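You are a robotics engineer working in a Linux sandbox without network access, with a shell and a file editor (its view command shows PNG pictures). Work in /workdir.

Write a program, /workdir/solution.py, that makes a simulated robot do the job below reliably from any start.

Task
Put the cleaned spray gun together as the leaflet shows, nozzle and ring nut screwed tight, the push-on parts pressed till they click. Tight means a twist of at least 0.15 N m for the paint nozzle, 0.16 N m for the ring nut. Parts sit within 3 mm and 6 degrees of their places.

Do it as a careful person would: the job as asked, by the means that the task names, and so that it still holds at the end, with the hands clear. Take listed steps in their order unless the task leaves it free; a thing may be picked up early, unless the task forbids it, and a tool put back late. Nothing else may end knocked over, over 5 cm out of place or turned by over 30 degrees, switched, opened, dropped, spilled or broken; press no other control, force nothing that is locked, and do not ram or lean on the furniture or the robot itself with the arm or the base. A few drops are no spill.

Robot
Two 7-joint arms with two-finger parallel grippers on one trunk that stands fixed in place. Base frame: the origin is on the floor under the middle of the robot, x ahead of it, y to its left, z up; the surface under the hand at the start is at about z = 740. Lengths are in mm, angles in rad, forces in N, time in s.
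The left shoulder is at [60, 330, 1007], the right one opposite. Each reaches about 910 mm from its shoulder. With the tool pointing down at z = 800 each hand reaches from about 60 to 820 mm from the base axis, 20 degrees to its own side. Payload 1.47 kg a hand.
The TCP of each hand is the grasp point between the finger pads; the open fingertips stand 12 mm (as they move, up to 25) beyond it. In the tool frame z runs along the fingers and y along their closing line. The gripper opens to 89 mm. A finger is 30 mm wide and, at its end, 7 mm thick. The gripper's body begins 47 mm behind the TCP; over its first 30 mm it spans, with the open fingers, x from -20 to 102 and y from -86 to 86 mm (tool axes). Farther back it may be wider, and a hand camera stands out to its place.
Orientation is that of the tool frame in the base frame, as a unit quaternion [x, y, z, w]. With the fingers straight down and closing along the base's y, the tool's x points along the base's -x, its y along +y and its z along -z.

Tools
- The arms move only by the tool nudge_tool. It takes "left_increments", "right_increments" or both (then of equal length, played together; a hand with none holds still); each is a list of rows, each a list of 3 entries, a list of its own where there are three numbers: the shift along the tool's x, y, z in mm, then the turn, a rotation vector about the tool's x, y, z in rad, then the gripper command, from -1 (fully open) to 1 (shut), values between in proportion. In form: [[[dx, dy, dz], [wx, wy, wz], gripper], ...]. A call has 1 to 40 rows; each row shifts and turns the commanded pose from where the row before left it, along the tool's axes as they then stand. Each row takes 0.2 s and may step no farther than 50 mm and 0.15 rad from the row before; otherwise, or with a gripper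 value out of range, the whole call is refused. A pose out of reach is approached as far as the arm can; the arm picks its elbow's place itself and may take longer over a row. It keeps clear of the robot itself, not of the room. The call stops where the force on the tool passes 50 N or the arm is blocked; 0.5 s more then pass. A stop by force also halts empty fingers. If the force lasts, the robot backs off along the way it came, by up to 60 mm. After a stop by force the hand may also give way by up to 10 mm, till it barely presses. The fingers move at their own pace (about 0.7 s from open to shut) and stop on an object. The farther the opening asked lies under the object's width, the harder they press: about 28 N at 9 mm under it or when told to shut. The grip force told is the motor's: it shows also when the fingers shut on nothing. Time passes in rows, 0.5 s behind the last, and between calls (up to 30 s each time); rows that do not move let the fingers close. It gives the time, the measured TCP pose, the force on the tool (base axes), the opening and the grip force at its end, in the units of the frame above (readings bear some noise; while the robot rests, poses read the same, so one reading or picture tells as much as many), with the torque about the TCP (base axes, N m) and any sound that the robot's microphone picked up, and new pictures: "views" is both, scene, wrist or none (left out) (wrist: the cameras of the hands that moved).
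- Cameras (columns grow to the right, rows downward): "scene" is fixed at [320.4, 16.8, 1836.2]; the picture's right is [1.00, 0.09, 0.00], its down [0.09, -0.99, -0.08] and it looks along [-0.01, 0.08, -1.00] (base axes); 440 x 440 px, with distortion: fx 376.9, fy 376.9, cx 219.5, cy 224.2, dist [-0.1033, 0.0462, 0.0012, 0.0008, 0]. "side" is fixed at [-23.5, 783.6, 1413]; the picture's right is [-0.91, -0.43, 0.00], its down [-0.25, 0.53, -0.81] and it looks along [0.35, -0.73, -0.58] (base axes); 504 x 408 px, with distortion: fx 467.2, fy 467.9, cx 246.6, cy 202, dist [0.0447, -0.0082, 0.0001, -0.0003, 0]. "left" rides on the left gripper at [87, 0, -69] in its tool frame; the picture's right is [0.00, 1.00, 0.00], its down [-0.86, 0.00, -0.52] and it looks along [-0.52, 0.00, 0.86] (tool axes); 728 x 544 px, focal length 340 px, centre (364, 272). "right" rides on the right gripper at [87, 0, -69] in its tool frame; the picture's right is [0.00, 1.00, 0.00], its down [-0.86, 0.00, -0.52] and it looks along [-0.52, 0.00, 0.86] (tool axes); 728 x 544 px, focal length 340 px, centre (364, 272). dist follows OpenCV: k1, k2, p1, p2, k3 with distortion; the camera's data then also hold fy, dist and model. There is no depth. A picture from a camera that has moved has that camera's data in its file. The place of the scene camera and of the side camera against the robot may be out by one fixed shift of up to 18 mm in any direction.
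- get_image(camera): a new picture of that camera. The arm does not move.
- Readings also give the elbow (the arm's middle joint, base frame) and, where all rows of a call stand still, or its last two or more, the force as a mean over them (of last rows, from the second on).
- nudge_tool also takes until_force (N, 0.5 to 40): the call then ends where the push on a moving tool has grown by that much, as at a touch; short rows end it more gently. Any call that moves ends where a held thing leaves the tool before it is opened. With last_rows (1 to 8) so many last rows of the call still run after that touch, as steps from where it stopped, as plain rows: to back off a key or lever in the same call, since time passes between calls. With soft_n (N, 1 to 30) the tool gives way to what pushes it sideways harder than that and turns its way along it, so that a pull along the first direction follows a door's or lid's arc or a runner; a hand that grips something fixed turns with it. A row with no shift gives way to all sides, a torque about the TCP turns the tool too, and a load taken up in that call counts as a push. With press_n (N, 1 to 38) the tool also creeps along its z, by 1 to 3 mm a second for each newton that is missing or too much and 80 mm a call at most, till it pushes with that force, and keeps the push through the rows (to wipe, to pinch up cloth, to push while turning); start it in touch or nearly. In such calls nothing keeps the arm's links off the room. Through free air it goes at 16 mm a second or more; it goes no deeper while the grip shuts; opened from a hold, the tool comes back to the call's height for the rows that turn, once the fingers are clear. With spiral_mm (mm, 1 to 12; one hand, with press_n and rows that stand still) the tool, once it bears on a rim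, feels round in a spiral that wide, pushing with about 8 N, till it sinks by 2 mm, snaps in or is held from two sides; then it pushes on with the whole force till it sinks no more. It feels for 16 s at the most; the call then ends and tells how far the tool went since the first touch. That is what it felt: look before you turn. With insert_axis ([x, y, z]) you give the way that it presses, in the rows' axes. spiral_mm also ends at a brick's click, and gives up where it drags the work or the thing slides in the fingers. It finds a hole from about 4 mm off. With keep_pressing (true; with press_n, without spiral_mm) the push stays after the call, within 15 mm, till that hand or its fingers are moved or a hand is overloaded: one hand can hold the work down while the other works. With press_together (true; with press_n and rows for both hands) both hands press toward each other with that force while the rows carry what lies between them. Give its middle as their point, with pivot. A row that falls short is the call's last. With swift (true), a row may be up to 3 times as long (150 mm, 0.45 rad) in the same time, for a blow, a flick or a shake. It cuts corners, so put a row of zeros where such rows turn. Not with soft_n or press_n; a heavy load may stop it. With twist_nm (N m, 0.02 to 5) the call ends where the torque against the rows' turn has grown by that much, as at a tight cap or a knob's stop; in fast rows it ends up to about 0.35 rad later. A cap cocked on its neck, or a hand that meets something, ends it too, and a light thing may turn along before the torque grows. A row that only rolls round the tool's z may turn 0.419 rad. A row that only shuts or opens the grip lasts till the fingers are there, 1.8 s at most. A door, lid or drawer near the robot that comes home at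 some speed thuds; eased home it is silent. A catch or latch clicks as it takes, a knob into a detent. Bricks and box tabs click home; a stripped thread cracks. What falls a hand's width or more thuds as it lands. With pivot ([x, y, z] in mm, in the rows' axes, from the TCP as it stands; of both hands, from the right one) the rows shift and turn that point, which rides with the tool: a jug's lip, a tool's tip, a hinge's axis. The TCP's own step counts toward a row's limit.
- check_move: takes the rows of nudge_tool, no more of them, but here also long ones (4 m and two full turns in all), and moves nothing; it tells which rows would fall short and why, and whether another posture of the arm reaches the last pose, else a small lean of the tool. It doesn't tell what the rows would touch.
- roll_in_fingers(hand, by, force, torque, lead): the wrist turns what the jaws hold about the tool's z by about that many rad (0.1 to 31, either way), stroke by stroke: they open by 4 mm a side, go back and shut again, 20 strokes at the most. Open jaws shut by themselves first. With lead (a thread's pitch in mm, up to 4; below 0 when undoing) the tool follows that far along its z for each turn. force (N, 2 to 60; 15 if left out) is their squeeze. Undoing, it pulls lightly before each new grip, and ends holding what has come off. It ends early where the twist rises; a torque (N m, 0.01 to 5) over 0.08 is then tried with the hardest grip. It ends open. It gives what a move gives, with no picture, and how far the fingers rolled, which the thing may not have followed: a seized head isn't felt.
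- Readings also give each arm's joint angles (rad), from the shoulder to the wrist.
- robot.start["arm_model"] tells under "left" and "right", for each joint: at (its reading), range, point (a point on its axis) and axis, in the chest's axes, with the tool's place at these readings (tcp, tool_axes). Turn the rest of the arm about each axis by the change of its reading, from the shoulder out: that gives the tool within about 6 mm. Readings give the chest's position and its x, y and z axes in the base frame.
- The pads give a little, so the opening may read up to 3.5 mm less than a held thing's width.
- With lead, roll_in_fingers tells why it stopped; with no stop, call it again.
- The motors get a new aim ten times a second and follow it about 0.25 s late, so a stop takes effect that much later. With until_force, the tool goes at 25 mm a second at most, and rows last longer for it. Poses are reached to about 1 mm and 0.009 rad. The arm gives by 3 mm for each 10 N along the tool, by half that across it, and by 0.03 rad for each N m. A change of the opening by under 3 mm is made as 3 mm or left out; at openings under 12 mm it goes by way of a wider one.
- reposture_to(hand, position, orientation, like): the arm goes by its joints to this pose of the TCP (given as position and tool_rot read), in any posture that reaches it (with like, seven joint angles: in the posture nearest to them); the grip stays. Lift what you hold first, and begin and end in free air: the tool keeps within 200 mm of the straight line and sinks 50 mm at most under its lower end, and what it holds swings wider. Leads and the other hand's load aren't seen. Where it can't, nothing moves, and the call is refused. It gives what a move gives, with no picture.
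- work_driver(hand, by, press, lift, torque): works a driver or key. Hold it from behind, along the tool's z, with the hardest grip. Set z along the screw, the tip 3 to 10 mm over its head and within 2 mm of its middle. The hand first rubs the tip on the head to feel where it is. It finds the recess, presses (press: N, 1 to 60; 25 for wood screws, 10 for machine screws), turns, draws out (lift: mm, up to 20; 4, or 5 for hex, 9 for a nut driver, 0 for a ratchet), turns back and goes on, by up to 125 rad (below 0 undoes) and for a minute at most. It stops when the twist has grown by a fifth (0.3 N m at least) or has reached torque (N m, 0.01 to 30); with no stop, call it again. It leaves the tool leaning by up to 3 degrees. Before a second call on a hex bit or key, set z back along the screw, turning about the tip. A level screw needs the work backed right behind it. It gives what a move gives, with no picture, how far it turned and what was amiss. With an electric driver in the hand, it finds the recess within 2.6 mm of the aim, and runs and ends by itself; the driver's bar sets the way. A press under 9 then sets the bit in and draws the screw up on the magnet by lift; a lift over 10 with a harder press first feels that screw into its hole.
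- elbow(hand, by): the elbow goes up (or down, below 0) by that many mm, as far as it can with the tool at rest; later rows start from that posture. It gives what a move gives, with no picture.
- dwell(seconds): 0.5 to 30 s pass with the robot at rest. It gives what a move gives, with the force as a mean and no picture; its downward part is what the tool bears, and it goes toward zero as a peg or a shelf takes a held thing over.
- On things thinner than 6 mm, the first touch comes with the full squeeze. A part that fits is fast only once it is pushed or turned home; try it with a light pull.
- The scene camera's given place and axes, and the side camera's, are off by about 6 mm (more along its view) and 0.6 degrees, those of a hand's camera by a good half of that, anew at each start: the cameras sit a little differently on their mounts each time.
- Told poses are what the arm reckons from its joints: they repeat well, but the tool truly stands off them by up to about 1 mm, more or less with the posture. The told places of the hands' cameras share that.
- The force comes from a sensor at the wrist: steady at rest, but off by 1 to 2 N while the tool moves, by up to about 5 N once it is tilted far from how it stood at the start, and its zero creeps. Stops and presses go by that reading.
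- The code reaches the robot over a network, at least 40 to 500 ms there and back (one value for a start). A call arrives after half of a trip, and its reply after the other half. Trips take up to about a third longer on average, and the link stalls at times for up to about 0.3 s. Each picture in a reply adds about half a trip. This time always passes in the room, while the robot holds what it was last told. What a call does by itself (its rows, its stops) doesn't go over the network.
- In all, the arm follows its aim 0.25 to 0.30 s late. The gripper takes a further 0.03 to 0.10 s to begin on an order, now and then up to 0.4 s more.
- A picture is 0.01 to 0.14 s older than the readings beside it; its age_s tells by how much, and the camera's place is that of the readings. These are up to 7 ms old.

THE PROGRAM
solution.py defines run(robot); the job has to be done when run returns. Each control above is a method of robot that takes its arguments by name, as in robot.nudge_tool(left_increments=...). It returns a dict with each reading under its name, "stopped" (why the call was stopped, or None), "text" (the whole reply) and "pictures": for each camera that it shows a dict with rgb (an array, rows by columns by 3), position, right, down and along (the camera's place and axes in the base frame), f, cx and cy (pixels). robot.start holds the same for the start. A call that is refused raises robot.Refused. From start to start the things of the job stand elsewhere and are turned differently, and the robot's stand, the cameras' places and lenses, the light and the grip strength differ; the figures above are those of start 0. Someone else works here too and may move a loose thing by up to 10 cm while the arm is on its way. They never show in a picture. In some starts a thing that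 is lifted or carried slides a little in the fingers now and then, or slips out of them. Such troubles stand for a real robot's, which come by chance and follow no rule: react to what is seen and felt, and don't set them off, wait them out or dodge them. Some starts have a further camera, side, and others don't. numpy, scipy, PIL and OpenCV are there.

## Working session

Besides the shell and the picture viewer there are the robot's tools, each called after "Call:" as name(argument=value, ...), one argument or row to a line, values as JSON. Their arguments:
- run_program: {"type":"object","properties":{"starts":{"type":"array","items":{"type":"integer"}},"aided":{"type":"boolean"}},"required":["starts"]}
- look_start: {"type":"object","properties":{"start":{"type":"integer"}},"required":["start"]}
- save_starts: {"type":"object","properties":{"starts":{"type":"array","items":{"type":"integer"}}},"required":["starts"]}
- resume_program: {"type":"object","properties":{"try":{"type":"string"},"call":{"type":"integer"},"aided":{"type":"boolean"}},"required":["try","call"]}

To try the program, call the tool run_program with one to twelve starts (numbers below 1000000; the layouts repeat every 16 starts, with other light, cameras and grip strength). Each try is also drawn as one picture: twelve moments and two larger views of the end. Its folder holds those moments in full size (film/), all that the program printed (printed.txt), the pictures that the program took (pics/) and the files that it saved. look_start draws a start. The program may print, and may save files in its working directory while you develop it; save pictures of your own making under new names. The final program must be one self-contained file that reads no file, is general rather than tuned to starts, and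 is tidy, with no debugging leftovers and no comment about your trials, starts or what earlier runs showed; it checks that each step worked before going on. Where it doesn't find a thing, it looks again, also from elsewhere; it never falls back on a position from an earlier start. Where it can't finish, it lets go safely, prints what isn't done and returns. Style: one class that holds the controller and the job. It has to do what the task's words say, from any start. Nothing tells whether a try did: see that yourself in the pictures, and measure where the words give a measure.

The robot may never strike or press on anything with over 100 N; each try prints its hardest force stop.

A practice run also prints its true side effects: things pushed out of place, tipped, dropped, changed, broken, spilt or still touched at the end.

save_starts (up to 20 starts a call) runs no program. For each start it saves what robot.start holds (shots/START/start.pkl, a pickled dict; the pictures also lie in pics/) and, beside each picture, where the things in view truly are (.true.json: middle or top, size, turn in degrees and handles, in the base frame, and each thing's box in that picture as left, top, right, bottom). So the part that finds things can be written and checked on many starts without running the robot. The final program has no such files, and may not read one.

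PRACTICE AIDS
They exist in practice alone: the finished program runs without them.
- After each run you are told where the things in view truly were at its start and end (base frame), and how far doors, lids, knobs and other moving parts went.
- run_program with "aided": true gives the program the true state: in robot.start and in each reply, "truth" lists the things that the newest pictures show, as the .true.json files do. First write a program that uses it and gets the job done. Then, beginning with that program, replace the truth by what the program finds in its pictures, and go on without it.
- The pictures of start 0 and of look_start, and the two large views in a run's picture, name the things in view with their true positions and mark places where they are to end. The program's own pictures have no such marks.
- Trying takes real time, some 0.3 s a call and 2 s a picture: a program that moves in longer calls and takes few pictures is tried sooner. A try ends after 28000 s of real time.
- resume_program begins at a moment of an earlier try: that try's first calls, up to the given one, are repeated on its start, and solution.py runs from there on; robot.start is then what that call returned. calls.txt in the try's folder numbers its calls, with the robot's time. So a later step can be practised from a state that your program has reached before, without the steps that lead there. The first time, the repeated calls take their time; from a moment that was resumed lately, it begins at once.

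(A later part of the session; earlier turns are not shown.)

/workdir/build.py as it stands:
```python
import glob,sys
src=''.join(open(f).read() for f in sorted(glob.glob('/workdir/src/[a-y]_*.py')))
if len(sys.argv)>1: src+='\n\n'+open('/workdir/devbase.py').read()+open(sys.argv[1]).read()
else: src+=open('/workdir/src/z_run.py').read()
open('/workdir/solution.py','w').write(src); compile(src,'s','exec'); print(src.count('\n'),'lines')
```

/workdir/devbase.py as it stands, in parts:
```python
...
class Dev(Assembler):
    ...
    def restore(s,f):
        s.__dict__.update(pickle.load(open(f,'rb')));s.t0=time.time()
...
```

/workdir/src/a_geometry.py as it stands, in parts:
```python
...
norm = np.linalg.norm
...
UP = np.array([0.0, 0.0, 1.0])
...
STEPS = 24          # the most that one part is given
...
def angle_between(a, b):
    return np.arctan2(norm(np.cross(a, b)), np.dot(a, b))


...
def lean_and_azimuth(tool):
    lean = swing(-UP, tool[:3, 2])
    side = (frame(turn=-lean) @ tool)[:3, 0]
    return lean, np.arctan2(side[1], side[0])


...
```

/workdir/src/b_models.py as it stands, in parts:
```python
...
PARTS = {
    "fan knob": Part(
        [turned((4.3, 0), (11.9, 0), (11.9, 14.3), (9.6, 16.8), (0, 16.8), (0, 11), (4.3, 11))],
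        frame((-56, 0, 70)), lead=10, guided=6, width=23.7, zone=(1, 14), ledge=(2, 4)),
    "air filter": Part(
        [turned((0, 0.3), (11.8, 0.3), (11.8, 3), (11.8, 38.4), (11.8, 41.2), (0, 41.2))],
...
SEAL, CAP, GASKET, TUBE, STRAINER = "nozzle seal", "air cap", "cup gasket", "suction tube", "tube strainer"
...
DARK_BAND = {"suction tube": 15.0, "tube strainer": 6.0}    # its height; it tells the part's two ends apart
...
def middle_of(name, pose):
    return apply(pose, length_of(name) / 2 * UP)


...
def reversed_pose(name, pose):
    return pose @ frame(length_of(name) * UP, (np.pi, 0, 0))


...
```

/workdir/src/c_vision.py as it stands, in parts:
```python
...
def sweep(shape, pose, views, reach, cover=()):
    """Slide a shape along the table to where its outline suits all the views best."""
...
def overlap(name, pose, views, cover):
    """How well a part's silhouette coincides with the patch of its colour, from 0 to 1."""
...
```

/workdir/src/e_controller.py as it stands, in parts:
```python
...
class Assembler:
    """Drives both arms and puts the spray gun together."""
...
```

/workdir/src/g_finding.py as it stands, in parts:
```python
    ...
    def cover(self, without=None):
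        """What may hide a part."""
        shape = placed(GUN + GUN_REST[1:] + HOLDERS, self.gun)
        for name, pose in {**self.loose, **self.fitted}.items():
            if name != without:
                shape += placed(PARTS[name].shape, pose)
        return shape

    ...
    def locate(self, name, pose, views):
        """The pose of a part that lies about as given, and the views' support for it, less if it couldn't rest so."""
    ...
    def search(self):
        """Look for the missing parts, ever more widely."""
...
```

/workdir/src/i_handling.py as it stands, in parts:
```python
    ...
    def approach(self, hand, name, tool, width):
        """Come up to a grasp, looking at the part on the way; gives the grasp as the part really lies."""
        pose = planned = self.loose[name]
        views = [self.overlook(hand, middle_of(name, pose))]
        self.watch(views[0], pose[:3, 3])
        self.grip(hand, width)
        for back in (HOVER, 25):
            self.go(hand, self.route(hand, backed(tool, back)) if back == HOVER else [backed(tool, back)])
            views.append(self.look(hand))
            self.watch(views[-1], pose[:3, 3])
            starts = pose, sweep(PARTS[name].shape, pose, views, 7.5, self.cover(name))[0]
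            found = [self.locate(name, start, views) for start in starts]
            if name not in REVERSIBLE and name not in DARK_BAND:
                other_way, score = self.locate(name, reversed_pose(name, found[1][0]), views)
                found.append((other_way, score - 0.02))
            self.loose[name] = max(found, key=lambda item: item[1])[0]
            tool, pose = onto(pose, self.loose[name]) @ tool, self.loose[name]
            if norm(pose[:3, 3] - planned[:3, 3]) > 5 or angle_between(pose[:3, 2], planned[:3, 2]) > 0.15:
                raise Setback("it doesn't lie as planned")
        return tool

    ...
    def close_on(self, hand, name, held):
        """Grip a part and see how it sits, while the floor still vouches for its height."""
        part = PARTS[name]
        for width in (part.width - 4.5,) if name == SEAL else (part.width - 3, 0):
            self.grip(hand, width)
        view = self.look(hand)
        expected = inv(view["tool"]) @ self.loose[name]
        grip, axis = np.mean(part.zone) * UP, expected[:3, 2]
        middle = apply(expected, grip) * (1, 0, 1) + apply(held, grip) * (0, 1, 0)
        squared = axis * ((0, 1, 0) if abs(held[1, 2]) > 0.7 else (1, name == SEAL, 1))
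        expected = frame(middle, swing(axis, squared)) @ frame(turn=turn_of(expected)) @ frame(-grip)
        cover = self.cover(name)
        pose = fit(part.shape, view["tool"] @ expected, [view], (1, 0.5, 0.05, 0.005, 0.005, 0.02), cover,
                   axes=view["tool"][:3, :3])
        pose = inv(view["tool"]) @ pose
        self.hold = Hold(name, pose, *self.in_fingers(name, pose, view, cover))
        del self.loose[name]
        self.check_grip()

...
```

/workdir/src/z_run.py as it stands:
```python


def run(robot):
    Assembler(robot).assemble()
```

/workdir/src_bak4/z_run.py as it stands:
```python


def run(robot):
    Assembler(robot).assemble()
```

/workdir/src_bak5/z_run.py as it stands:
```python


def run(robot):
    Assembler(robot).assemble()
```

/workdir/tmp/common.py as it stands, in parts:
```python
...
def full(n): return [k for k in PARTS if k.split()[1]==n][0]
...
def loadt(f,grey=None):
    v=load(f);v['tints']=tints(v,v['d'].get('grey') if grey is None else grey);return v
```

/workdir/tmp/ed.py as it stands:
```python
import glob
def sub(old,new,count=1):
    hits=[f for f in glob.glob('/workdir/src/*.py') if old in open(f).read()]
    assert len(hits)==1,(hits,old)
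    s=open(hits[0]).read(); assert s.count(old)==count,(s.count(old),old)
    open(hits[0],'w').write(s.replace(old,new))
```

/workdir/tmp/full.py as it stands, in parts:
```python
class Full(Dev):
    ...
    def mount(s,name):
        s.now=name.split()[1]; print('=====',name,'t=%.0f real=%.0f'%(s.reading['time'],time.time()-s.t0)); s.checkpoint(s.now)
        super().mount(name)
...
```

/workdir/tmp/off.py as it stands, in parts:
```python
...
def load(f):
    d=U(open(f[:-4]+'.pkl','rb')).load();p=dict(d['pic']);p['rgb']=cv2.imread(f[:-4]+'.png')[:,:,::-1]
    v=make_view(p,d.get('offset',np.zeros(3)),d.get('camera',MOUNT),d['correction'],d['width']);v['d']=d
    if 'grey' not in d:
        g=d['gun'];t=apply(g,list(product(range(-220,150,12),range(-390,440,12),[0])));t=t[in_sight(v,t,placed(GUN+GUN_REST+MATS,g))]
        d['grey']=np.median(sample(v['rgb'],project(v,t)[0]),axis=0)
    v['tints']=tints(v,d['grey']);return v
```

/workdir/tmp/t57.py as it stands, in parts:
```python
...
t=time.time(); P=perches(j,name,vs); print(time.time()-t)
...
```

```bash
cd /workdir; cat > tmp/x2.py <<'EOF'
exec(open('/workdir/tmp/full.py').read().split('def run(')[0])
REVERSIBLE=tuple(n for n in REVERSIBLE if n!=GASKET); STEPS=3
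def run(robot):
    j=Full(robot); j.restore('/workdir/runs/048_start55/my/ck_gasket.ck'); j.reading=dict(robot.start); name=GASKET
    j.loose[name]=reversed_pose(name,j.loose[name])
    try: j.mount(name)
    except Setback as e: print(e)
    sys.stdout=j.out
EOF
python3 build.py tmp/x2.py; python3 - <<'EOF'
import pickle,glob,numpy as np
exec(open('/workdir/src/a_geometry.py').read())
for f in sorted(glob.glob('/workdir/runs/050_start55/my/*.pkl'))[:22]:
    d=pickle.load(open(f,'rb')); t=[t for t in d['truth'] or [] if t['name']=='cup gasket']
    print(f.split('/')[-1], round(np.degrees(lean_and_azimuth(d['tool'])[1])), t[0] if t else None)
EOF
```

```text
2045 lines
159_overlook_gasket.pkl 0 {'name': 'cup gasket', 'centre': [523.0, -167.0, 775.0], 'size': [58.0, 58.0, 5.0], 'yaw': -180.0, 'tilt': 90, 'foot_top_z': [743.0, 806.0]}
160_approach_gasket.pkl 0 {'name': 'cup gasket', 'centre': [523.0, -167.0, 775.0], 'size': [58.0, 58.0, 5.0], 'yaw': -180.0, 'tilt': 90, 'foot_top_z': [743.0, 806.0]}
161_approach_gasket.pkl 0 {'name': 'cup gasket', 'centre': [523.0, -167.0, 775.0], 'size': [58.0, 58.0, 5.0], 'yaw': -180.0, 'tilt': 90, 'foot_top_z': [743.0, 806.0]}
162_close_on_gasket.pkl 0 {'name': 'cup gasket', 'centre': [523.0, -167.0, 775.0], 'size': [58.0, 58.0, 5.0], 'yaw': -177.0, 'tilt': 90, 'foot_top_z': [743.0, 806.0]}
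163_pick_gasket.pkl 0 {'name': 'cup gasket', 'centre': [523.0, -166.0, 855.0], 'size': [58.0, 58.0, 5.0], 'yaw': -176.0, 'tilt': 90, 'foot_top_z': [823.0, 886.0]}
164_travel_gasket.pkl 117 {'name': 'cup gasket', 'centre': [495.0, -65.0, 769.0], 'size': [58.0, 58.0, 5.0], 'yaw': -76.0, 'tilt': 90, 'foot_top_z': [735.0, 803.0]}
165_regroup_gasket.pkl 117 {'name': 'cup gasket', 'centre': [495.0, -65.0, 769.0], 'size': [58.0, 58.0, 5.0], 'yaw': -76.0, 'tilt': 90, 'foot_top_z': [735.0, 803.0]}
166_overlook_gasket.pkl 0 {'name': 'cup gasket', 'centre': [495.0, -65.0, 769.0], 'size': [58.0, 58.0, 5.0], 'yaw': -76.0, 'tilt': 90, 'foot_top_z': [735.0, 803.0]}
167_overlook_gasket.pkl 0 {'name': 'cup gasket', 'centre': [495.0, -65.0, 769.0], 'size': [58.0, 58.0, 5.0], 'yaw': -76.0, 'tilt': 90, 'foot_top_z': [735.0, 803.0]}
168_overlook_gasket.pkl 0 {'name': 'cup gasket', 'centre': [495.0, -65.0, 769.0], 'size': [58.0, 58.0, 5.0], 'yaw': -76.0, 'tilt': 90, 'foot_top_z': [735.0, 803.0]}
169_overlook_gasket.pkl 0 {'name': 'cup gasket', 'centre': [495.0, -65.0, 769.0], 'size': [58.0, 58.0, 5.0], 'yaw': -76.0, 'tilt': 90, 'foot_top_z': [735.0, 803.0]}
170_approach_gasket.pkl 104 {'name': 'cup gasket', 'centre': [495.0, -65.0, 769.0], 'size': [58.0, 58.0, 5.0], 'yaw': -76.0, 'tilt': 90, 'foot_top_z': [735.0, 803.0]}
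171_approach_gasket.pkl 103 {'name': 'cup gasket', 'centre': [495.0, -65.0, 769.0], 'size': [58.0, 58.0, 5.0], 'yaw': -76.0, 'tilt': 90, 'foot_top_z': [735.0, 803.0]}
172_close_on_gasket.pkl 104 {'name': 'cup gasket', 'centre': [495.0, -65.0, 768.0], 'size': [58.0, 58.0, 5.0], 'yaw': -75.0, 'tilt': 90, 'foot_top_z': [734.0, 803.0]}
173_pick_gasket.pkl 104 {'name': 'cup gasket', 'centre': [494.0, -64.0, 835.0], 'size': [58.0, 58.0, 5.0], 'yaw': -76.0, 'tilt': 90, 'foot_top_z': [801.0, 870.0]}
174_line_up_gasket.pkl -179 {'name': 'cup gasket', 'centre': [477.0, 8.0, 839.0], 'size': [58.0, 58.0, 5.0], 'yaw': 3.0, 'tilt': 89, 'foot_top_z': [805.0, 874.0]}
175_line_up_gasket.pkl -179 {'name': 'cup gasket', 'centre': [476.0, 20.0, 839.0], 'size': [58.0, 58.0, 5.0], 'yaw': 3.0, 'tilt': 89, 'foot_top_z': [805.0, 874.0]}
176_insert_gasket.pkl -179 {'name': 'cup gasket', 'centre': [476.0, 11.0, 854.0], 'size': [58.0, 58.0, 5.0], 'yaw': -75.0, 'tilt': 157, 'foot_top_z': [838.0, 870.0]}
177_regroup_gasket.pkl -179 {'name': 'cup gasket', 'centre': [476.0, 11.0, 854.0], 'size': [58.0, 58.0, 5.0], 'yaw': -75.0, 'tilt': 157, 'foot_top_z': [838.0, 870.0]}
178_check_seat_gasket.pkl -90 {'name': 'cup gasket', 'centre': [475.0, 31.0, 839.0], 'size': [58.0, 58.0, 5.0], 'yaw': 1.0, 'tilt': 90, 'foot_top_z': [806.0, 873.0]}
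179_press_gasket.pkl -90 {'name': 'cup gasket', 'centre': [475.0, 31.0, 839.0], 'size': [58.0, 58.0, 5.0], 'yaw': 1.0, 'tilt': 90, 'foot_top_z': [806.0, 873.0]}
180_press_gasket.pkl -90 {'name': 'cup gasket', 'centre': [475.0, 36.0, 839.0], 'size': [58.0, 58.0, 5.0], 'yaw': 0.0, 'tilt': 90, 'foot_top_z': [807.0, 872.0]}
```

Call:
resume_program(
  try="048_start55",
  call=493,
  aided=true,
)

```text
start 55: the program ran to its end; ended at 1089 s after 35 calls; force stops 0; side effects: hg gasket is still touched; picture: runs/052_start55/film.png
truly, at the start (base frame, mm): valve spring middle [313.0, -39.0, 758.0], turned 94.0 degrees; valve stem middle [353.0, 118.0, 766.0], turned 123.0 degrees; nozzle seal middle [325.0, 390.0, 757.0], turned -90.0 degrees; air baffle middle [561.0, 419.0, 752.0], turned 58.0 degrees; air cap middle [530.0, 344.0, 767.0], turned -26.0 degrees; air filter middle [633.0, 424.0, 761.0], turned 70.0 degrees; paint nozzle middle [383.0, 179.0, 754.0], turned 69.0 degrees; ring nut middle [550.0, 219.0, 760.0], turned 51.0 degrees; filter cover middle [381.0, 284.0, 756.0], turned -179.0 degrees; fan knob middle [405.0, 34.0, 748.0], turned 120.0 degrees; cup gasket middle [523.0, -167.0, 775.0], turned -180.0 degrees; suction tube middle [414.0, -160.0, 763.0], turned 0.0 degrees; tube strainer middle [331.0, -164.0, 764.0], turned 180.0 degrees
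truly, at the end (base frame, mm): air cap middle [475.0, 110.0, 898.0], turned -90.0 degrees; paint nozzle middle [475.0, 110.0, 890.0], turned 41.0 degrees; ring nut middle [475.0, 110.0, 872.0], turned 25.0 degrees; filter cover middle [475.0, 170.0, 827.0], turned 136.0 degrees; fan knob middle [419.0, 110.0, 819.0], turned 135.0 degrees; cup gasket middle [522.0, -168.0, 854.0], turned 178.0 degrees; suction tube middle [414.0, -160.0, 763.0], turned 0.0 degrees; tube strainer middle [331.0, -164.0, 764.0], turned 180.0 degrees; leaflet middle [749.0, 70.0, 873.0], turned -87.0 degrees; bubble level middle [330.0, 610.0, 759.0], turned -90.0 degrees; paint sieve middle [410.0, 610.0, 762.0], turned -90.0 degrees; flow cup middle [510.0, 610.0, 781.0], turned -90.0 degrees
```

```bash
cd /workdir; grep -v '^look' runs/052_start55/log.txt | cut -c1-220; for r in runs/048_start5[3-9] runs/048_start60; do grep 'plan cup' $r/log.txt; done
```

```text
===== cup gasket t=1039 real=0
CHECKPOINT gasket 494 1040.2
move left True [ 474.53  108.63 1070.  ] [ 0.7   0.8  -0.33] [-0.2  0.5  0.6]   
  plan cup gasket right direct True lean 0 az 0 held [ 0.    2.5  49.58] [ 0. -1.  0.] 1.8s
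move right True [ 485.19 -168.24  955.83] [ 0.06 -0.35 -0.2 ] [-0.5 -0.2 -0.1]   
   watch cup gasket 0.63
   watch suction tube 0.77
   watch tube strainer 0.36
grip right 14.2 14.4 0.1 [-0.6 -0.4  0.1]
move right True [ 523.89 -167.34  885.14] [0.08 0.74 0.21] [-0.2  0.2  0.1]   
   watch cup gasket 0.63
SETBACK cup gasket it doesn't lie as planned
move right True [ 523.79 -167.14  915.19] [-0.33 -0.38  0.2 ] [-0.4  0.1 -0.3]   
  plan cup gasket right direct True lean 1 az 0 held [ 0.    2.5  49.58] [ 0. -1.  0.] 0.3s
move right True [ 486.77 -163.11  955.83] [-0.11 -0.62 -0.24] [-0.5 -0.4 -0.4]   
grip right 88.8 88.8 0.2 [-0.3 -0.5 -0.4]
   watch cup gasket 0.66
   watch suction tube 0.77
   watch tube strainer 0.38
grip right 14.2 14.8 0.0 [-0.4 -0.5 -0.5]
move right True [ 525.47 -164.57  885.17] [0.42 0.46 0.46] [-0.5  0.3 -0.2]   
   watch cup gasket 0.68
SETBACK cup gasket it doesn't lie as planned
move right True [ 525.52 -164.36  915.42] [-0.14 -0.2   0.4 ] [-0.2  0.1 -0.3]   
  plan cup gasket right direct True lean 1 az -0 held [ 0.    2.5  49.58] [ 0. -1.  0.] 0.3s
move right True [ 485.32 -168.19  955.83] [-0.04  0.03 -0.41] [-0.5 -0.3 -0.1]   
grip right 88.8 88.4 0.1 [-0.4 -0.4  0.3]
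   watch cup gasket 0.63
   watch suction tube 0.76
   watch tube strainer 0.35
grip right 14.2 14.0 0.0 [-0.4 -0.2  0.1]
move right True [ 524.01 -170.11  885.16] [ 0.12 -0.18  0.32] [-0.1  0.1  0.1]   
   watch cup gasket 0.63
move right True [ 523.94 -168.09  850.18] [0.17 0.27 0.44] [ 0.2  0.1 -0.1]   
   watch cup gasket 0.61
move right True [ 523.85 -168.19  825.16] [-0.09 -0.05 -0.46] [0.1 0.  0.1] {'until_force': 3}  
  CMP located cup gasket err [ 0.84 -2.94  0.61] tilt est 91.8 true 90.0
grip right 1.2 5.2 26.8 [-0.2 -0.1  0.2]
grip right 0 5.2 26.5 [-0.1 -0.1  0.1]
  CMP gripped w=5.2 s0=0.49 cup gasket err [ 1.5 -2.5  0.6] tilt est 91.8 true 90.0
move right True [ 524.   -168.78  905.46] [-0.99 -0.14 -0.09] [-0.2  0.   0.1]   
   track stayed 0.55 score 0.65
  SLID [-0.5   0.01 -0.11] 1.0 deg
  CMP held w=5.2 s0=0.49 cup gasket err [ 0.89 -2.72  0.69] tilt est 91.4 true 90.0
cup gasket: it doesn't lie as planned
  plan cup gasket right direct True lean 0 az 0 held [-0.   -2.5  49.58] [0. 1. 0.] 1.1s
  plan cup gasket right direct True lean 1 az 0 held [-0.   -2.5  49.58] [0. 1. 0.] 0.1s
  plan cup gasket right direct True lean 2 az 0 held [-0.   -2.5  49.58] [0. 1. 0.] 0.1s
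  plan cup gasket right direct True lean 0 az 0 held [-0.   -2.5  49.58] [0. 1. 0.] 1.3s
  plan cup gasket right direct True lean 0 az -1 held [-0.   -2.5  49.58] [0. 1. 0.] 0.3s
  plan cup gasket right direct True lean 0 az 0 held [-0.   -2.5  49.58] [0. 1. 0.] 1.4s
  plan cup gasket right direct True lean 1 az 0 held [-0.   -2.5  49.58] [0. 1. 0.] 1.2s
  plan cup gasket right direct True lean 0 az -0 held [-0.   -2.5  49.58] [0. 1. 0.] 1.4s
  plan cup gasket right direct True lean 0 az 0 held [-0.   -2.5  49.58] [0. 1. 0.] 1.1s
  plan cup gasket right direct True lean 0 az 0 held [-0.   -2.5  49.58] [0. 1. 0.] 1.1s
  plan cup gasket right direct True lean 0 az -1 held [-0.   -2.5  49.58] [0. 1. 0.] 1.2s
```

```bash
cd /workdir; diff <(cat src_bak5/*.py) <(cat src/*.py) | grep -n -i 'pinch\|gasket\|WALL' | cut -c1-220
```

```text
8:< PINCH = frame((0, 2.5, fingertip(4.2) + 25), (np.pi / 2, 0, 0))    # the gasket, held by the faces of its wall
10:> PINCH = frame((0, 2.5, fingertip(4.2) + 25), (np.pi / 2, 0, 0))    # the gasket, held by its two faces
11:> WALL = frame((0, 24.9, 1.8), (np.pi, 0, 0))     # where the fingers' corners take it when it lies flat
15:> REVERSIBLE = ("air filter", "valve spring", SEAL, "air baffle", GASKET)
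49:<         return (frame(turn=radians(slant) * UP) @ PINCH)[None], np.ones(1), np.ones(1, bool)
51:>         pose = frame((-15, 0, fingertip(8)), (0, -radians(slant), 0)) @ inv(WALL) if slant else PINCH
109:<             for slant in (0, 180) if name == GASKET else range(-90, 91, 15) if direct else range(-180, 180, 15):
111:>             for slant in (0, 45, 55) if name == GASKET else range(-90, 91, 15) if direct else range(-180, 180, 15):
193:<         expected = frame(middle, swing(axis, axis * ((0, 1, 0) if name == GASKET else (1, name == SEAL, 1)))) @ frame(
```

```bash
cd /workdir; sed -i 's/STEPS=3/STEPS=5/' tmp/x2.py; python3 build.py tmp/x2.py
```

```text
2045 lines
```

Call:
resume_program(
  try="048_start55",
  call=493,
  aided=true,
)

```text
start 55: the program ran to its end; ended at 1148 s after 62 calls; force stops 0; side effects: none; picture: runs/053_start55/film.png
truly, at the start (base frame, mm): valve spring middle [313.0, -39.0, 758.0], turned 94.0 degrees; valve stem middle [353.0, 118.0, 766.0], turned 123.0 degrees; nozzle seal middle [325.0, 390.0, 757.0], turned -90.0 degrees; air baffle middle [561.0, 419.0, 752.0], turned 58.0 degrees; air cap middle [530.0, 344.0, 767.0], turned -26.0 degrees; air filter middle [633.0, 424.0, 761.0], turned 70.0 degrees; paint nozzle middle [383.0, 179.0, 754.0], turned 69.0 degrees; ring nut middle [550.0, 219.0, 760.0], turned 51.0 degrees; filter cover middle [381.0, 284.0, 756.0], turned -179.0 degrees; fan knob middle [405.0, 34.0, 748.0], turned 120.0 degrees; cup gasket middle [523.0, -167.0, 775.0], turned -180.0 degrees; suction tube middle [414.0, -160.0, 763.0], turned 0.0 degrees; tube strainer middle [331.0, -164.0, 764.0], turned 180.0 degrees
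truly, at the end (base frame, mm): air cap middle [475.0, 110.0, 898.0], turned -90.0 degrees; ring nut middle [475.0, 110.0, 872.0], turned 25.0 degrees; filter cover middle [475.0, 170.0, 827.0], turned 136.0 degrees; fan knob middle [419.0, 110.0, 819.0], turned 135.0 degrees; cup gasket middle [355.0, 27.0, 768.0], turned 180.0 degrees; suction tube middle [414.0, -160.0, 763.0], turned 0.0 degrees; tube strainer middle [331.0, -164.0, 764.0], turned 180.0 degrees; leaflet middle [749.0, 70.0, 873.0], turned -87.0 degrees
```

```bash
cd /workdir; grep -v '^look\|watch' runs/053_start55/log.txt | cut -c1-200 | tail -42
```

```text
   track stayed 0.54 score 0.56
  CMP held w=5.2 s0=0.29 cup gasket err [-4.88 -3.94  0.01] tilt est 90.1 true 85.0
move right True [469.41  18.82 890.06] [ 0.39 -0.18 -0.05] [-0.3  0.  -0.1]   
   >> nudge_tool stopped in row 11 (right hand): the force on the tool changed by as much as was asked; the commanded pose now lies on the row's line, as far along as the tool got
move right False [469.4   29.58 890.08] [ 1.01 -3.74  0.62] [-0.6 -0.9  0.7] {'until_force': 7} stopped in row 11 (right hand): the force on the tool changed by as much as was asked; the commanded pos
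   track stayed 0.10 score 0.22
  SLID [-0.41  0.95 -2.07] 2.3 deg
  CMP held w=5.2 s0=0.29 cup gasket err [-3.86  3.48  2.74] tilt est 91.1 true 99.0
   inserted to 8.2 of 9.2 [-0.6 -0.9  0.7]
grip right 12.2 11.6 0.1 [ 0.5 -1.5  0.2]
move right True [464.71  26.46 935.18] [-1.17  0.29 -0.67] [ 0.  -0.2  0. ]   
  TRUE seat miss [-0.09 -6.71 -2.6 ] tilt 79 yaw 104.0
  seat cup gasket score 0.44 height 14.5 tilt 1.8 [-0.05 -0.05] yaw -0.0
move right True [475.65  34.76 955.6 ] [ 0.7  -0.5  -0.39] [-0.2  0.  -0.3]   
grip right 88.8 88.4 0.1 [-0.3  0.1  0. ]
move right True [475.65  34.76 955.6 ] [ 0.07 -0.71  0.13] [-0.1 -0.2  0.1]   
grip right 88.8 88.4 0.0 [-0.1  0.   0.2]
  TRUE seat miss [-0.09 -6.71 -2.6 ] tilt 79 yaw 104.0
  seat cup gasket score 0.64 height 7.7 tilt 14.6 [ 0.95 -2.05] yaw 0.8
SETBACK cup gasket it doesn't sit in its place
move right True [475.92  33.63 985.9 ] [-0.29  0.34  0.2 ] [ 0.1 -0.1  0. ]   
move right True [ 475.92   33.63 1070.  ] [ 0.41  0.04 -0.5 ] [0.4 0.1 0. ]   
  plan cup gasket left direct False lean 46 az -174 held [ 0.    2.5  49.58] [ 0. -1.  0.] 1.3s
grip left 14.2 14.4 0.0 [-0.5  0.  -0.1]
move left True [430.27   9.15 886.3 ] [-1.44 -0.12 -0.23] [0.6 1.5 1. ]   
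move left True [443.72  14.23 872.39] [-1.48  0.1   0.58] [1.  1.2 1.2] {'until_force': 3}  
  CMP located cup gasket err [ 1.01 -0.98 -0.04] tilt est 100.5 true 79.0
grip left 1.2 4.8 26.2 [0.9 1.  1.2]
grip left 0 4.8 26.4 [0.6 0.9 1.1]
  CMP gripped w=4.8 s0=0.56 cup gasket err [ 1.14 -1.14  0.02] tilt est 100.4 true 79.0
move left True [442.43   3.52 873.16] [ 0.48 -0.07  0.  ] [0.7 1.2 1. ]   
   track stayed 0.54 score 0.58
  CMP held w=4.8 s0=0.56 cup gasket err [ 1.28 -1.5  -0.13] tilt est 100.5 true 79.0
move left True [355.62  28.55 845.67] [-0.32 -0.37 -0.15] [-0.2  0.3 -0.1]   
   track stayed 0.49 score 0.69
  SLID [-0.7  -0.39  0.38] 1.9 deg
  CMP held w=4.8 s0=0.56 cup gasket err [0.9  0.55 0.07] tilt est 89.6 true 93.0
   >> nudge_tool stopped in row 20 (left hand): the force on the tool changed by as much as was asked; the commanded pose now lies on the row's line, as far along as the tool got
move left False [354.91  28.67 806.02] [ 0.3   0.3  13.13] [-0.3  0.2  0.5] {'until_force': 3} stopped in row 20 (left hand): the force on the tool changed by as much as was asked; the commanded pose 
grip left 11.8 12.0 0.1 [-0.3  0.   0.1]
move left True [355.4   29.06 864.15] [-0.38 -0.59  0.1 ] [-0.2  0.  -0.1]   
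cup gasket: it doesn't sit in its place
```

```bash
cd /workdir; grep -v '^look\|watch' runs/053_start55/log.txt | cut -c1-200 | head -42; ls runs/053_start55/my | grep png | head -30 | tr '\n' ' '; cat tmp/t46.py
```

```text
===== cup gasket t=1039 real=0
CHECKPOINT gasket 494 1040.2
move left True [ 474.53  108.63 1070.  ] [ 0.7   0.8  -0.33] [-0.2  0.5  0.6]   
  plan cup gasket right direct True lean 0 az 0 held [ 0.    2.5  49.58] [ 0. -1.  0.] 1.8s
move right True [ 485.19 -168.24  955.83] [0.26 0.35 0.2 ] [-0.9 -0.4 -0.2]   
grip right 14.2 14.4 0.1 [-0.7 -0.4 -0.1]
move right True [ 523.89 -167.34  885.14] [-0.15  0.12 -0.07] [-0.2  0.1  0.1]   
SETBACK cup gasket it doesn't lie as planned
move right True [ 523.48 -167.45  915.17] [ 0.01  0.67 -0.6 ] [-0.6  0.1 -0.1]   
  plan cup gasket right direct True lean 1 az 0 held [ 0.    2.5  49.58] [ 0. -1.  0.] 0.2s
move right True [ 487.03 -163.2   955.83] [ 0.17  0.22 -0.06] [-0.4 -0.4 -0.1]   
grip right 88.8 88.8 0.1 [-0.5 -0.6 -0.2]
grip right 14.2 14.8 0.1 [-0.5 -0.6 -0.3]
move right True [ 525.73 -164.44  885.17] [ 0.76  0.17 -0.39] [-0.2  0.  -0.2]   
move right True [ 525.2  -162.53  850.18] [-0.18  0.08  0.62] [0.  0.2 0. ]   
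move right True [ 528.9  -162.6   825.18] [-0.36 -0.26 -0.29] [ 0.4 -0.1  0.3] {'until_force': 3}  
  CMP located cup gasket err [5.9  3.91 0.61] tilt est 90.3 true 90.0
grip right 1.2 5.2 26.4 [-0.1 -2.5  0.2]
grip right 0 5.2 26.5 [ 0.  -2.6  0.5]
  CMP gripped w=5.2 s0=0.29 cup gasket err [5.92 0.3  0.63] tilt est 90.5 true 86.0
move right True [ 529.59 -165.65  905.31] [-1.2   1.92 -0.2 ] [-0.3  0.2 -0.1]   
   track stayed 0.24 score 0.55
  SLID [ 1.12  0.15 -0.43] 3.2 deg
  CMP held w=5.2 s0=0.29 cup gasket err [7.35 1.81 1.54] tilt est 91.1 true 84.0
move right True [469.89   7.01 889.51] [ 1.98  0.31 -0.28] [-0.3  0.2  0.2]   
   track stayed 0.48 score 0.52
  CMP held w=5.2 s0=0.29 cup gasket err [-4.71 -3.49  0.93] tilt est 90.0 true 85.0
move right True [469.49  18.91 890.11] [-0.28 -0.02  0.1 ] [-0.5 -0.3 -0.1]   
   track stayed 0.54 score 0.56
  CMP held w=5.2 s0=0.29 cup gasket err [-4.88 -3.94  0.01] tilt est 90.1 true 85.0
move right True [469.41  18.82 890.06] [ 0.39 -0.18 -0.05] [-0.3  0.  -0.1]   
   >> nudge_tool stopped in row 11 (right hand): the force on the tool changed by as much as was asked; the commanded pose now lies on the row's line, as far along as the tool got
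move right False [469.4   29.58 890.08] [ 1.01 -3.74  0.62] [-0.6 -0.9  0.7] {'until_force': 7} stopped in row 11 (right hand): the force on the tool changed by as much as was asked; the commanded pos
   track stayed 0.10 score 0.22
  SLID [-0.41  0.95 -2.07] 2.3 deg
  CMP held w=5.2 s0=0.29 cup gasket err [-3.86  3.48  2.74] tilt est 91.1 true 99.0
   inserted to 8.2 of 9.2 [-0.6 -0.9  0.7]
grip right 12.2 11.6 0.1 [ 0.5 -1.5  0.2]
move right True [464.71  26.46 935.18] [-1.17  0.29 -0.67] [ 0.  -0.2  0. ]   
  TRUE seat miss [-0.09 -6.71 -2.6 ] tilt 79 yaw 104.0
  seat cup gasket score 0.44 height 14.5 tilt 1.8 [-0.05 -0.05] yaw -0.0
move right True [475.65  34.76 955.6 ] [ 0.7  -0.5  -0.39] [-0.2  0.  -0.3]   
159_overlook_gasket.png 160_approach_gasket.png 161_regroup_gasket.png 162_overlook_gasket.png 163_approach_gasket.png 164_approach_gasket.png 165_close_on_gasket.png 166_pick_gasket.png 167_line_up_gasket.png 168_line_up_gasket.png 169_insert_gasket.png 170_check_seat_gasket.png 171_views_round_gasket.png 172_views_round_gasket.png 173_regroup_gasket.png 174_close_on_gasket.png 175_pick_gasket.png 176_lay_down_gasket.png exec(open('/workdir/tmp/common.py').read())
class Hold:
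    pass
ims=[];name=full(sys.argv[1])
for f in sys.argv[3:]:
    v=load(glob.glob(f'/workdir/runs/{sys.argv[2]}/my/{f}_*.png')[0]);d=v['d']
    p=v['tool']@d['held'][1] if d['held'] else d['loose'].get(name,d['gun']@PARTS[name].seat)
    t=[t for t in d['truth'] or [] if t['name']==name]
    if t: print(f,'true',np.array(t[0]['centre'])-d['gun'][:3,3],t[0]['tilt'],t[0]['yaw'],t[0]['foot_top_z'],'est',middle_of(name,p)-d['gun'][:3,3],p[:3,2])
    ims.append(overlay(v,placed(PARTS[name].shape,p),size=300,pad=2,label=f,gain=1.3))
tile(ims,4,'/workdir/tmp/o.png')
```

```bash
cd /workdir/tmp; cat common.py; python3 t46.py gasket 053_start55 159 160 162 163 164 165 166 167
```

```text
import sys,pickle,time,glob,os
_src=''.join(open(f).read() for f in sorted(glob.glob('/workdir/src/[a-c]_*.py')))
exec(compile(_src,'src','exec'))
np.set_printoptions(suppress=True,precision=2,linewidth=170)
MOUNT0=frame((86.75,0,-69.45))@frame(turn=(0,-0.5435,0))@frame(turn=(0,0,np.pi/2))
def overlay(view,shape,cover=(),size=330,pad=1.25,rot=False,label='',colour=(0,255,0),gain=1.0,centre=None,span=None):
    pts,px,n,w=outline(view,shape,cover,2.0)
    allp=project(view,surface(shape,8))[0]
    c=(allp.min(0)+allp.max(0))/2 if centre is None else centre;r=np.ptp(allp,axis=0).max()/2*pad if span is None else span
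    s=size/(2*r)*(-1 if rot else 1)
    M=np.array([[s,0,size/2-s*c[0]],[0,s,size/2-s*c[1]]])
    im=cv2.warpAffine((255*(np.clip(view['rgb']/255,0,1))**(1/gain)).astype(np.uint8)[:,:,::-1],M,(size,size),flags=cv2.INTER_CUBIC)
    for p in px@M[:,:2].T+M[:,2]: cv2.circle(im,(int(round(p[0]*16)),int(round(p[1]*16))),12,colour,-1,cv2.LINE_AA,4)
    cv2.putText(im,label,(4,14),0,0.45,(0,255,255),1)
    return im
def tile(ims,cols,out):
    ims=list(ims)
    while len(ims)%cols: ims.append(np.zeros_like(ims[0]))
    cv2.imwrite(out,np.vstack([np.hstack(ims[i:i+cols]) for i in range(0,len(ims),cols)]))
def load(f,width=None):
    d=pickle.load(open(f[:-4]+'.pkl','rb'));p=dict(d['pic']);p['rgb']=cv2.imread(f[:-4]+'.png')[:,:,::-1]
    v=make_view(p,d.get('offset',np.zeros(3)),d.get('camera',MOUNT),d['correction'],d['width']);v['d']=d;v['file']=f;return v
def full(n): return [k for k in PARTS if k.split()[1]==n][0]
def truth_pose(t):
    n=t['name'];h=t['size'][2];c=np.array(t['centre'],float);yaw=radians(t['yaw'])
    P=frame(c,(0,0,yaw))@frame(turn=(radians(t['tilt']),0,0)) if t['tilt']>45 else frame(c,(0,0,yaw))
    if n in('tube strainer','cup gasket'): P=P@frame(turn=(np.pi,0,0))
    return P@frame((0,0,-h/2))
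def survey(d):
    vs=[load(f) for f in sorted(glob.glob(d+'/my/*survey.png'))];T={}
    for v in vs: T.update({t['name']:t for t in v['d']['truth']})
    return vs,T,vs[0]['d']['gun']
STARTS=sorted(glob.glob('/workdir/runs/02[12]_start*'))
def grey_of(v):
    g=v['d']['gun'];table=apply(g,list(product(range(-220,150,12),range(-390,440,12),[0])))
    table=table[in_sight(v,table,placed(GUN+GUN_REST+MATS,g))]
    return np.median(sample(v['rgb'],project(v,table)[0]),axis=0)
def cover_of(d,n): return placed(GUN+GUN_REST[1:]+HOLDERS,d['gun'])+sum([placed(PARTS[m].shape,p) for m,p in {**d['loose'],**d['fitted']}.items() if m!=n],[])
def loadt(f,grey=None):
    v=load(f);v['tints']=tints(v,v['d'].get('grey') if grey is None else grey);return v
159 true [  47.03 -276.01   34.4 ] 90 -180.0 [743.0, 806.0] est [  47.92 -277.25   34.96] [-0.    1.   -0.01]
160 true [  47.03 -276.01   34.4 ] 90 -180.0 [743.0, 806.0] est [  47.92 -277.25   34.96] [-0.    1.   -0.01]
162 true [  47.03 -276.01   34.4 ] 90 -180.0 [743.0, 806.0] est [  49.76 -272.21   35.  ] [-0.    1.    0.01]
163 true [  47.03 -276.01   34.4 ] 90 -180.0 [743.0, 806.0] est [  49.76 -272.21   35.  ] [-0.    1.    0.01]
164 true [  47.03 -276.01   34.4 ] 90 -180.0 [743.0, 806.0] est [  49.23 -272.19   35.  ] [-0.01  1.   -0.01]
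165 true [  47.03 -275.01   34.4 ] 86 -144.0 [743.0, 807.0] est [  52.93 -272.1    35.  ] [-0.    1.   -0.01]
166 true [  46.03 -275.01  114.4 ] 84 -123.0 [824.0, 886.0] est [  52.14 -273.07  115.53] [ 0.  1. -0.]
167 true [  7.03 -99.01  98.4 ] 85 24.0 [805.0, 874.0] est [   2.32 -102.5    99.32] [-0. -1. -0.]
```

View /workdir/tmp/o.png

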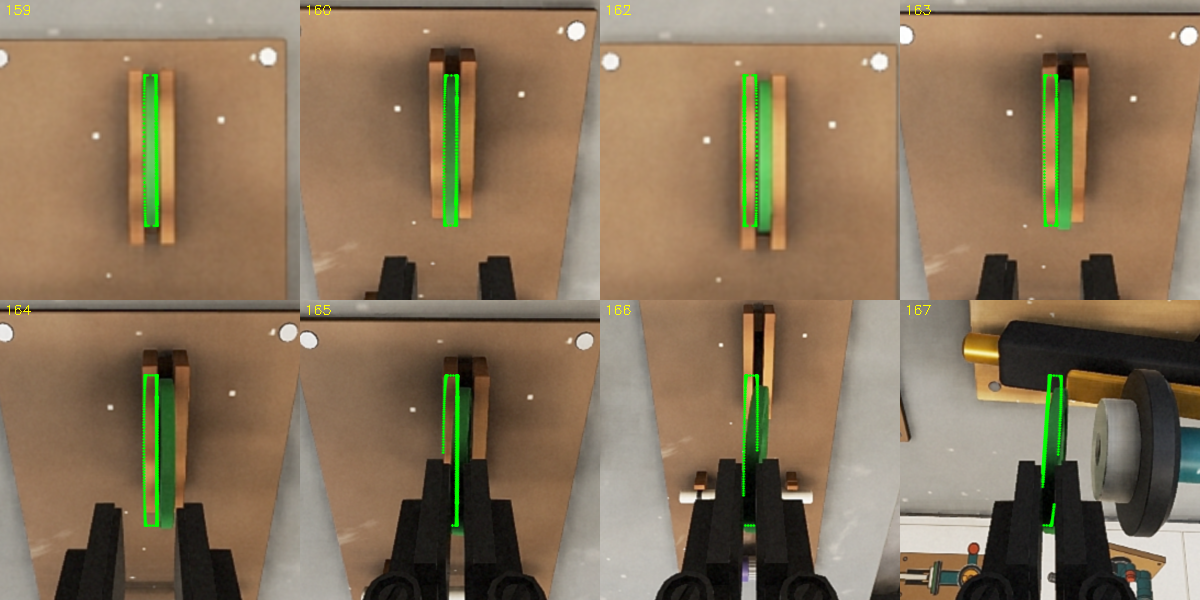

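```bash
cd /workdir/tmp; cat > t61.py <<'EOF'
# replay approach() on recorded views: error without / with colour
import sys,glob,pickle,re
src=''.join(open(f).read() for f in sorted(glob.glob('/workdir/src/[a-y]_*.py')))
exec(open('/workdir/tmp/common.py').read()); exec(src)
import collections
res=collections.defaultdict(list)
for run in sys.argv[2:]:
    fs=sorted(glob.glob(f'/workdir/runs/{run}/my/*.png'))
    for i,f in enumerate(fs):
        if '_approach_' not in f or '_overlook_' not in fs[i-1]: continue
        name=full(f[:-4].split('_')[-1])
        if not re.search(sys.argv[1],name): continue
        vs=[loadt(g) for g in fs[i-1:i+2] if g==fs[i-1] or '_approach_' in g]
        d=vs[1]['d']; j=Assembler.__new__(Assembler); j.gun=d['gun']; j.loose=dict(d['loose']); j.fitted=d['fitted']; j.leaflet=d['leaflet']
        t=[t for t in d['truth'] if t['name']==name]
        if not t or name not in j.loose: continue
        out=[]
        for w in (0,0.5):
            pose=d['loose'][name]; cover=j.cover(name)
            for k in range(2,len(vs)+1):
                views=vs[:k]
                starts = pose, sweep(PARTS[name].shape, pose, views, 7.5, cover)[0]
                found=[j.locate(name,s,views) for s in starts]
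                if name not in REVERSIBLE and name not in DARK_BAND:
                    o,s=j.locate(name,reversed_pose(name,found[1][0]),views); found.append((o,s-0.02))
                pose=max(found,key=lambda it:it[1]+w*overlap(name,it[0],views,cover))[0]
            out.append((middle_of(name,pose)-t[0]['centre'],abs(np.degrees(angle_between(pose[:3,2],UP))-t[0]['tilt'])))
        res[name].append([norm(o[0][:2]) for o in out])
        if norm(out[0][0]-out[1][0])>0.7 or abs(out[0][1]-out[1][1])>5: print(run,f.split('/')[-1],out,flush=True)
for n,v in res.items(): print(n,len(v),np.mean(v,0),np.max(v,0))
EOF
(timeout 560 python3 t61.py . 048_start53 048_start55 048_start57 048_start59 053_start55 052_start55 > a.txt 2>&1 &  timeout 560 python3 t61.py . 048_start54 048_start56 048_start58 048_start60 047_start50 > b.txt 2>&1; wait); cat a.txt b.txt
```

```text
048_start53 159_approach_gasket.png [(array([4.75, 3.37, 0.72]), np.float64(0.6202068996733772)), (array([ 0.04, -1.68,  0.72]), np.float64(1.7279423168359358))]
053_start55 160_approach_gasket.png [(array([2.73, 3.8 , 0.6 ]), np.float64(0.7525544514506208)), (array([ 1.07, -1.55,  0.6 ]), np.float64(0.9254801563944284))]
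053_start55 163_approach_gasket.png [(array([5.9 , 3.91, 0.61]), np.float64(0.33048291254573314)), (array([ 0.93, -1.44,  0.61]), np.float64(0.7818806905601292))]
052_start55 160_approach_gasket.png [(array([2.47, 3.89, 0.6 ]), np.float64(0.8682427964860011)), (array([ 1.11, -1.9 ,  0.6 ]), np.float64(0.0636764759845363))]
fan knob 4 [1.56 1.56] [2.61 2.61]
air filter 4 [1.25 1.25] [1.71 1.71]
filter cover 4 [1.63 1.63] [2.29 2.29]
valve spring 4 [1.47 1.47] [1.96 1.96]
valve stem 4 [1.3 1.3] [1.77 1.77]
nozzle seal 9 [1.35 1.35] [1.65 1.65]
paint nozzle 7 [12.39 12.39] [72.19 72.19]
air baffle 4 [1.43 1.43] [2.21 2.21]
air cap 4 [1.31 1.31] [1.49 1.49]
ring nut 4 [1.42 1.42] [2.86 2.86]
cup gasket 11 [3.1  1.76] [7.08 3.06]
suction tube 4 [1.86 1.86] [2.33 2.33]
tube strainer 5 [1.86 1.86] [2.4 2.4]
fan knob 6 [1.68 1.68] [2.21 2.21]
air filter 10 [1.67 1.67] [2.46 2.46]
filter cover 7 [1.49 1.49] [1.84 1.84]
valve spring 13 [1.68 1.68] [3.25 3.25]
valve stem 10 [1.53 1.53] [2.01 2.01]
nozzle seal 15 [1.64 1.64] [2.02 2.02]
paint nozzle 9 [1.78 1.78] [3.03 3.03]
air baffle 5 [1.7 1.7] [2.24 2.24]
air cap 5 [12.44 12.44] [55.22 55.22]
ring nut 4 [1.66 1.66] [2. 2.]
cup gasket 7 [1.62 1.62] [2.73 2.73]
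suction tube 6 [1.63 1.63] [2.25 2.25]
tube strainer 5 [1.12 1.12] [1.52 1.52]
```

```bash
cd /workdir/tmp; cat > e13.py <<'EOF'
from ed import sub
sub('''            starts = pose, sweep(PARTS[name].shape, pose, views, 7.5, self.cover(name))[0]
''','''            cover = self.cover(name)
            starts = pose, sweep(PARTS[name].shape, pose, views, 7.5, cover)[0]
''')
sub('''            self.loose[name] = max(found, key=lambda item: item[1])[0]
''','''            self.loose[name] = max(found, key=lambda item: item[1] + overlap(name, item[0], views, cover) / 2)[0]
''')
EOF
python3 e13.py; cd ..; python3 build.py tmp/x2.py
```

```text
2046 lines
```

Call:
resume_program(
  try="048_start55",
  call=493,
  aided=true,
)

```text
start 55: the program ran to its end; ended at 1162 s after 83 calls; force stops 0; side effects: none; picture: runs/054_start55/film.png
truly, at the start (base frame, mm): valve spring middle [313.0, -39.0, 758.0], turned 94.0 degrees; valve stem middle [353.0, 118.0, 766.0], turned 123.0 degrees; nozzle seal middle [325.0, 390.0, 757.0], turned -90.0 degrees; air baffle middle [561.0, 419.0, 752.0], turned 58.0 degrees; air cap middle [530.0, 344.0, 767.0], turned -26.0 degrees; air filter middle [633.0, 424.0, 761.0], turned 70.0 degrees; paint nozzle middle [383.0, 179.0, 754.0], turned 69.0 degrees; ring nut middle [550.0, 219.0, 760.0], turned 51.0 degrees; filter cover middle [381.0, 284.0, 756.0], turned -179.0 degrees; fan knob middle [405.0, 34.0, 748.0], turned 120.0 degrees; cup gasket middle [523.0, -167.0, 775.0], turned -180.0 degrees; suction tube middle [414.0, -160.0, 763.0], turned 0.0 degrees; tube strainer middle [331.0, -164.0, 764.0], turned 180.0 degrees
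truly, at the end (base frame, mm): air cap middle [475.0, 110.0, 898.0], turned -90.0 degrees; paint nozzle middle [475.0, 110.0, 890.0], turned 41.0 degrees; ring nut middle [475.0, 110.0, 872.0], turned 25.0 degrees; filter cover middle [475.0, 170.0, 827.0], turned 136.0 degrees; fan knob middle [419.0, 110.0, 819.0], turned 135.0 degrees; cup gasket middle [475.0, 36.0, 839.0], turned 0.0 degrees; suction tube middle [414.0, -160.0, 763.0], turned 0.0 degrees; tube strainer middle [331.0, -164.0, 764.0], turned 180.0 degrees; leaflet middle [749.0, 70.0, 873.0], turned -87.0 degrees; bubble level middle [330.0, 610.0, 759.0], turned -90.0 degrees; paint sieve middle [410.0, 610.0, 762.0], turned -90.0 degrees; flow cup middle [510.0, 610.0, 781.0], turned -90.0 degrees
```

```bash
cd /workdir; grep -v '^look\|watch' runs/054_start55/log.txt | cut -c1-200 | tail -52
```

```text
grip right 0 5.2 26.8 [-0.4  0.1  0.2]
  CMP gripped w=5.2 s0=0.45 cup gasket err [ 1.29 -1.79  0.61] tilt est 91.2 true 89.0
move right True [ 524.45 -167.07  904.51] [-0.3  -0.05  0.4 ] [-0.4  0.3  0. ]   
   track stayed 0.72 score 0.72
  CMP held w=4.8 s0=0.45 cup gasket err [ 1.48 -1.58  0.82] tilt est 91.2 true 89.0
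move right True [475.94   6.39 889.52] [-0.4  0.4 -0.2] [-0.1 -0.2  0. ]   
   track stayed 0.68 score 0.69
  CMP held w=4.8 s0=0.45 cup gasket err [ 0.85 -0.18  0.34] tilt est 89.9 true 91.0
move right True [475.53  18.23 890.39] [ 0.26 -0.44  0.06] [0.2 0.2 0. ]   
   track stayed 0.66 score 0.67
  CMP held w=4.8 s0=0.45 cup gasket err [ 0.6  -0.83  0.09] tilt est 90.3 true 90.0
move right True [475.62  17.8  890.36] [-0.5  -0.32 -0.45] [-0.4  0.   0. ]   
move right True [475.62  28.48 890.39] [-0.2  -1.6  -0.88] [-2.6 -3.8 -0.6] {'until_force': 7}  
   track stayed 0.56 score 0.54
  CMP held w=5.2 s0=0.45 cup gasket err [ 0.67 -0.25  0.36] tilt est 90.1 true 91.0
   inserted to 6.6 of 9.2 [-2.6 -3.8 -0.6]
grip right 12.2 12.0 0.0 [ 0.2 -1.9  0.6]
move right True [475.75  27.3  935.27] [0.28 1.98 0.6 ] [-0.2 -0.3  0.2]   
  TRUE seat miss [-1.09 -6.71 -1.6 ] tilt 90 yaw -2.0
  seat cup gasket score 0.67 height 7.6 tilt 0.6 [-0.03 -0.  ] yaw -0.0
grip right 46 46.0 0.0 [ 0.  -0.2  0. ]
move right True [476.14   2.21 856.77] [-0.26 -0.16 -1.59] [-0.1  0.1  0.2]   
   >> nudge_tool stopped in row 20 (right hand): the force on the tool changed by as much as was asked; the commanded pose now lies on the row's line, as far along as the tool got
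move right False [476.12  19.41 856.77] [-0.08 -2.46  0.15] [ 0.1 -0.4  0. ] {'until_force': 2.5} stopped in row 20 (right hand): the force on the tool changed by as much as was asked; the commanded p
   pushed 0.7 [-11.1 -32.5  11.5] False
move right True [476.03  17.16 856.92] [ 0.4  0.  -0.3] [ 0.  -0.9  0. ]   
   >> nudge_tool stopped in row 2 (right hand): the held thing left the tool; the commanded pose is now the measured one
move right True [476.04  11.16 856.92] [ 0.19 -0.6   0.1 ] [-0.2  0.1  0.1]   
move right True [475.98  11.22 901.92] [-0.65  0.34  0.2 ] [ 0.   0.2 -0.3]   
grip right 46 46.0 0.0 [-0.1  0.2 -0.2]
grip right 46 46.0 0.0 [-0.1  0.2  0. ]
move right True [476.14   2.21 856.77] [0.19 0.24 0.05] [-0.1  0.  -0.1]   
   >> nudge_tool stopped in row 19 (right hand): the force on the tool changed by as much as was asked; the commanded pose now lies on the row's line, as far along as the tool got
move right False [476.12  19.41 856.77] [-0.58 -2.06 -0.05] [ 0.2 -0.3  0. ] {'until_force': 2.5} stopped in row 19 (right hand): the force on the tool changed by as much as was asked; the commanded p
   pushed 0.5 [-13.  -35.1  11.7] False
move right True [475.53  17.36 856.72] [ 0.6  0.  -0.4] [ 0.  -0.8  0.1]   
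   >> nudge_tool stopped in row 2 (right hand): the held thing left the tool; the commanded pose is now the measured one
move right True [475.54  11.36 856.72] [ 0.09 -0.3  -0.2 ] [-0.2  0.2  0.2]   
move right True [475.48  11.42 901.72] [-0.15 -0.06 -0.2 ] [ 0.  -0.1 -0.3]   
grip right 46 46.0 0.0 [0.  0.2 0. ]
  TRUE seat miss [-1.09  1.29 -1.6 ] tilt 90 yaw 0.0
  seat cup gasket score 0.69 height 0.4 tilt 0.5 [ 0.18 -0.5 ] yaw -0.0
SETBACK cup gasket it doesn't click
move right True [475.35  11.09 931.22] [ 0.31 -0.23 -0.2 ] [ 0.2 -0.1 -0.1]   
  plan: none 0.1s
SETBACK cup gasket there is no way to take it
move right True [475.95  11.18 961.91] [-0.28  0.17 -0.1 ] [-0.2  0.1 -0.1]   
move right True [476.12  17.41 900.61] [-0.15  0.74  0.19] [ 0.  -0.1  0.3]   
grip right 88.8 88.8 0.0 [ 0.  -0.2  0.1]
  TRUE seat miss [-1.09  1.29 -1.6 ] tilt 90 yaw 0.0
  seat cup gasket score 0.68 height 0.5 tilt 0.4 [ 0.2  -0.46] yaw 0.0
cup gasket: there is no way to take it
```

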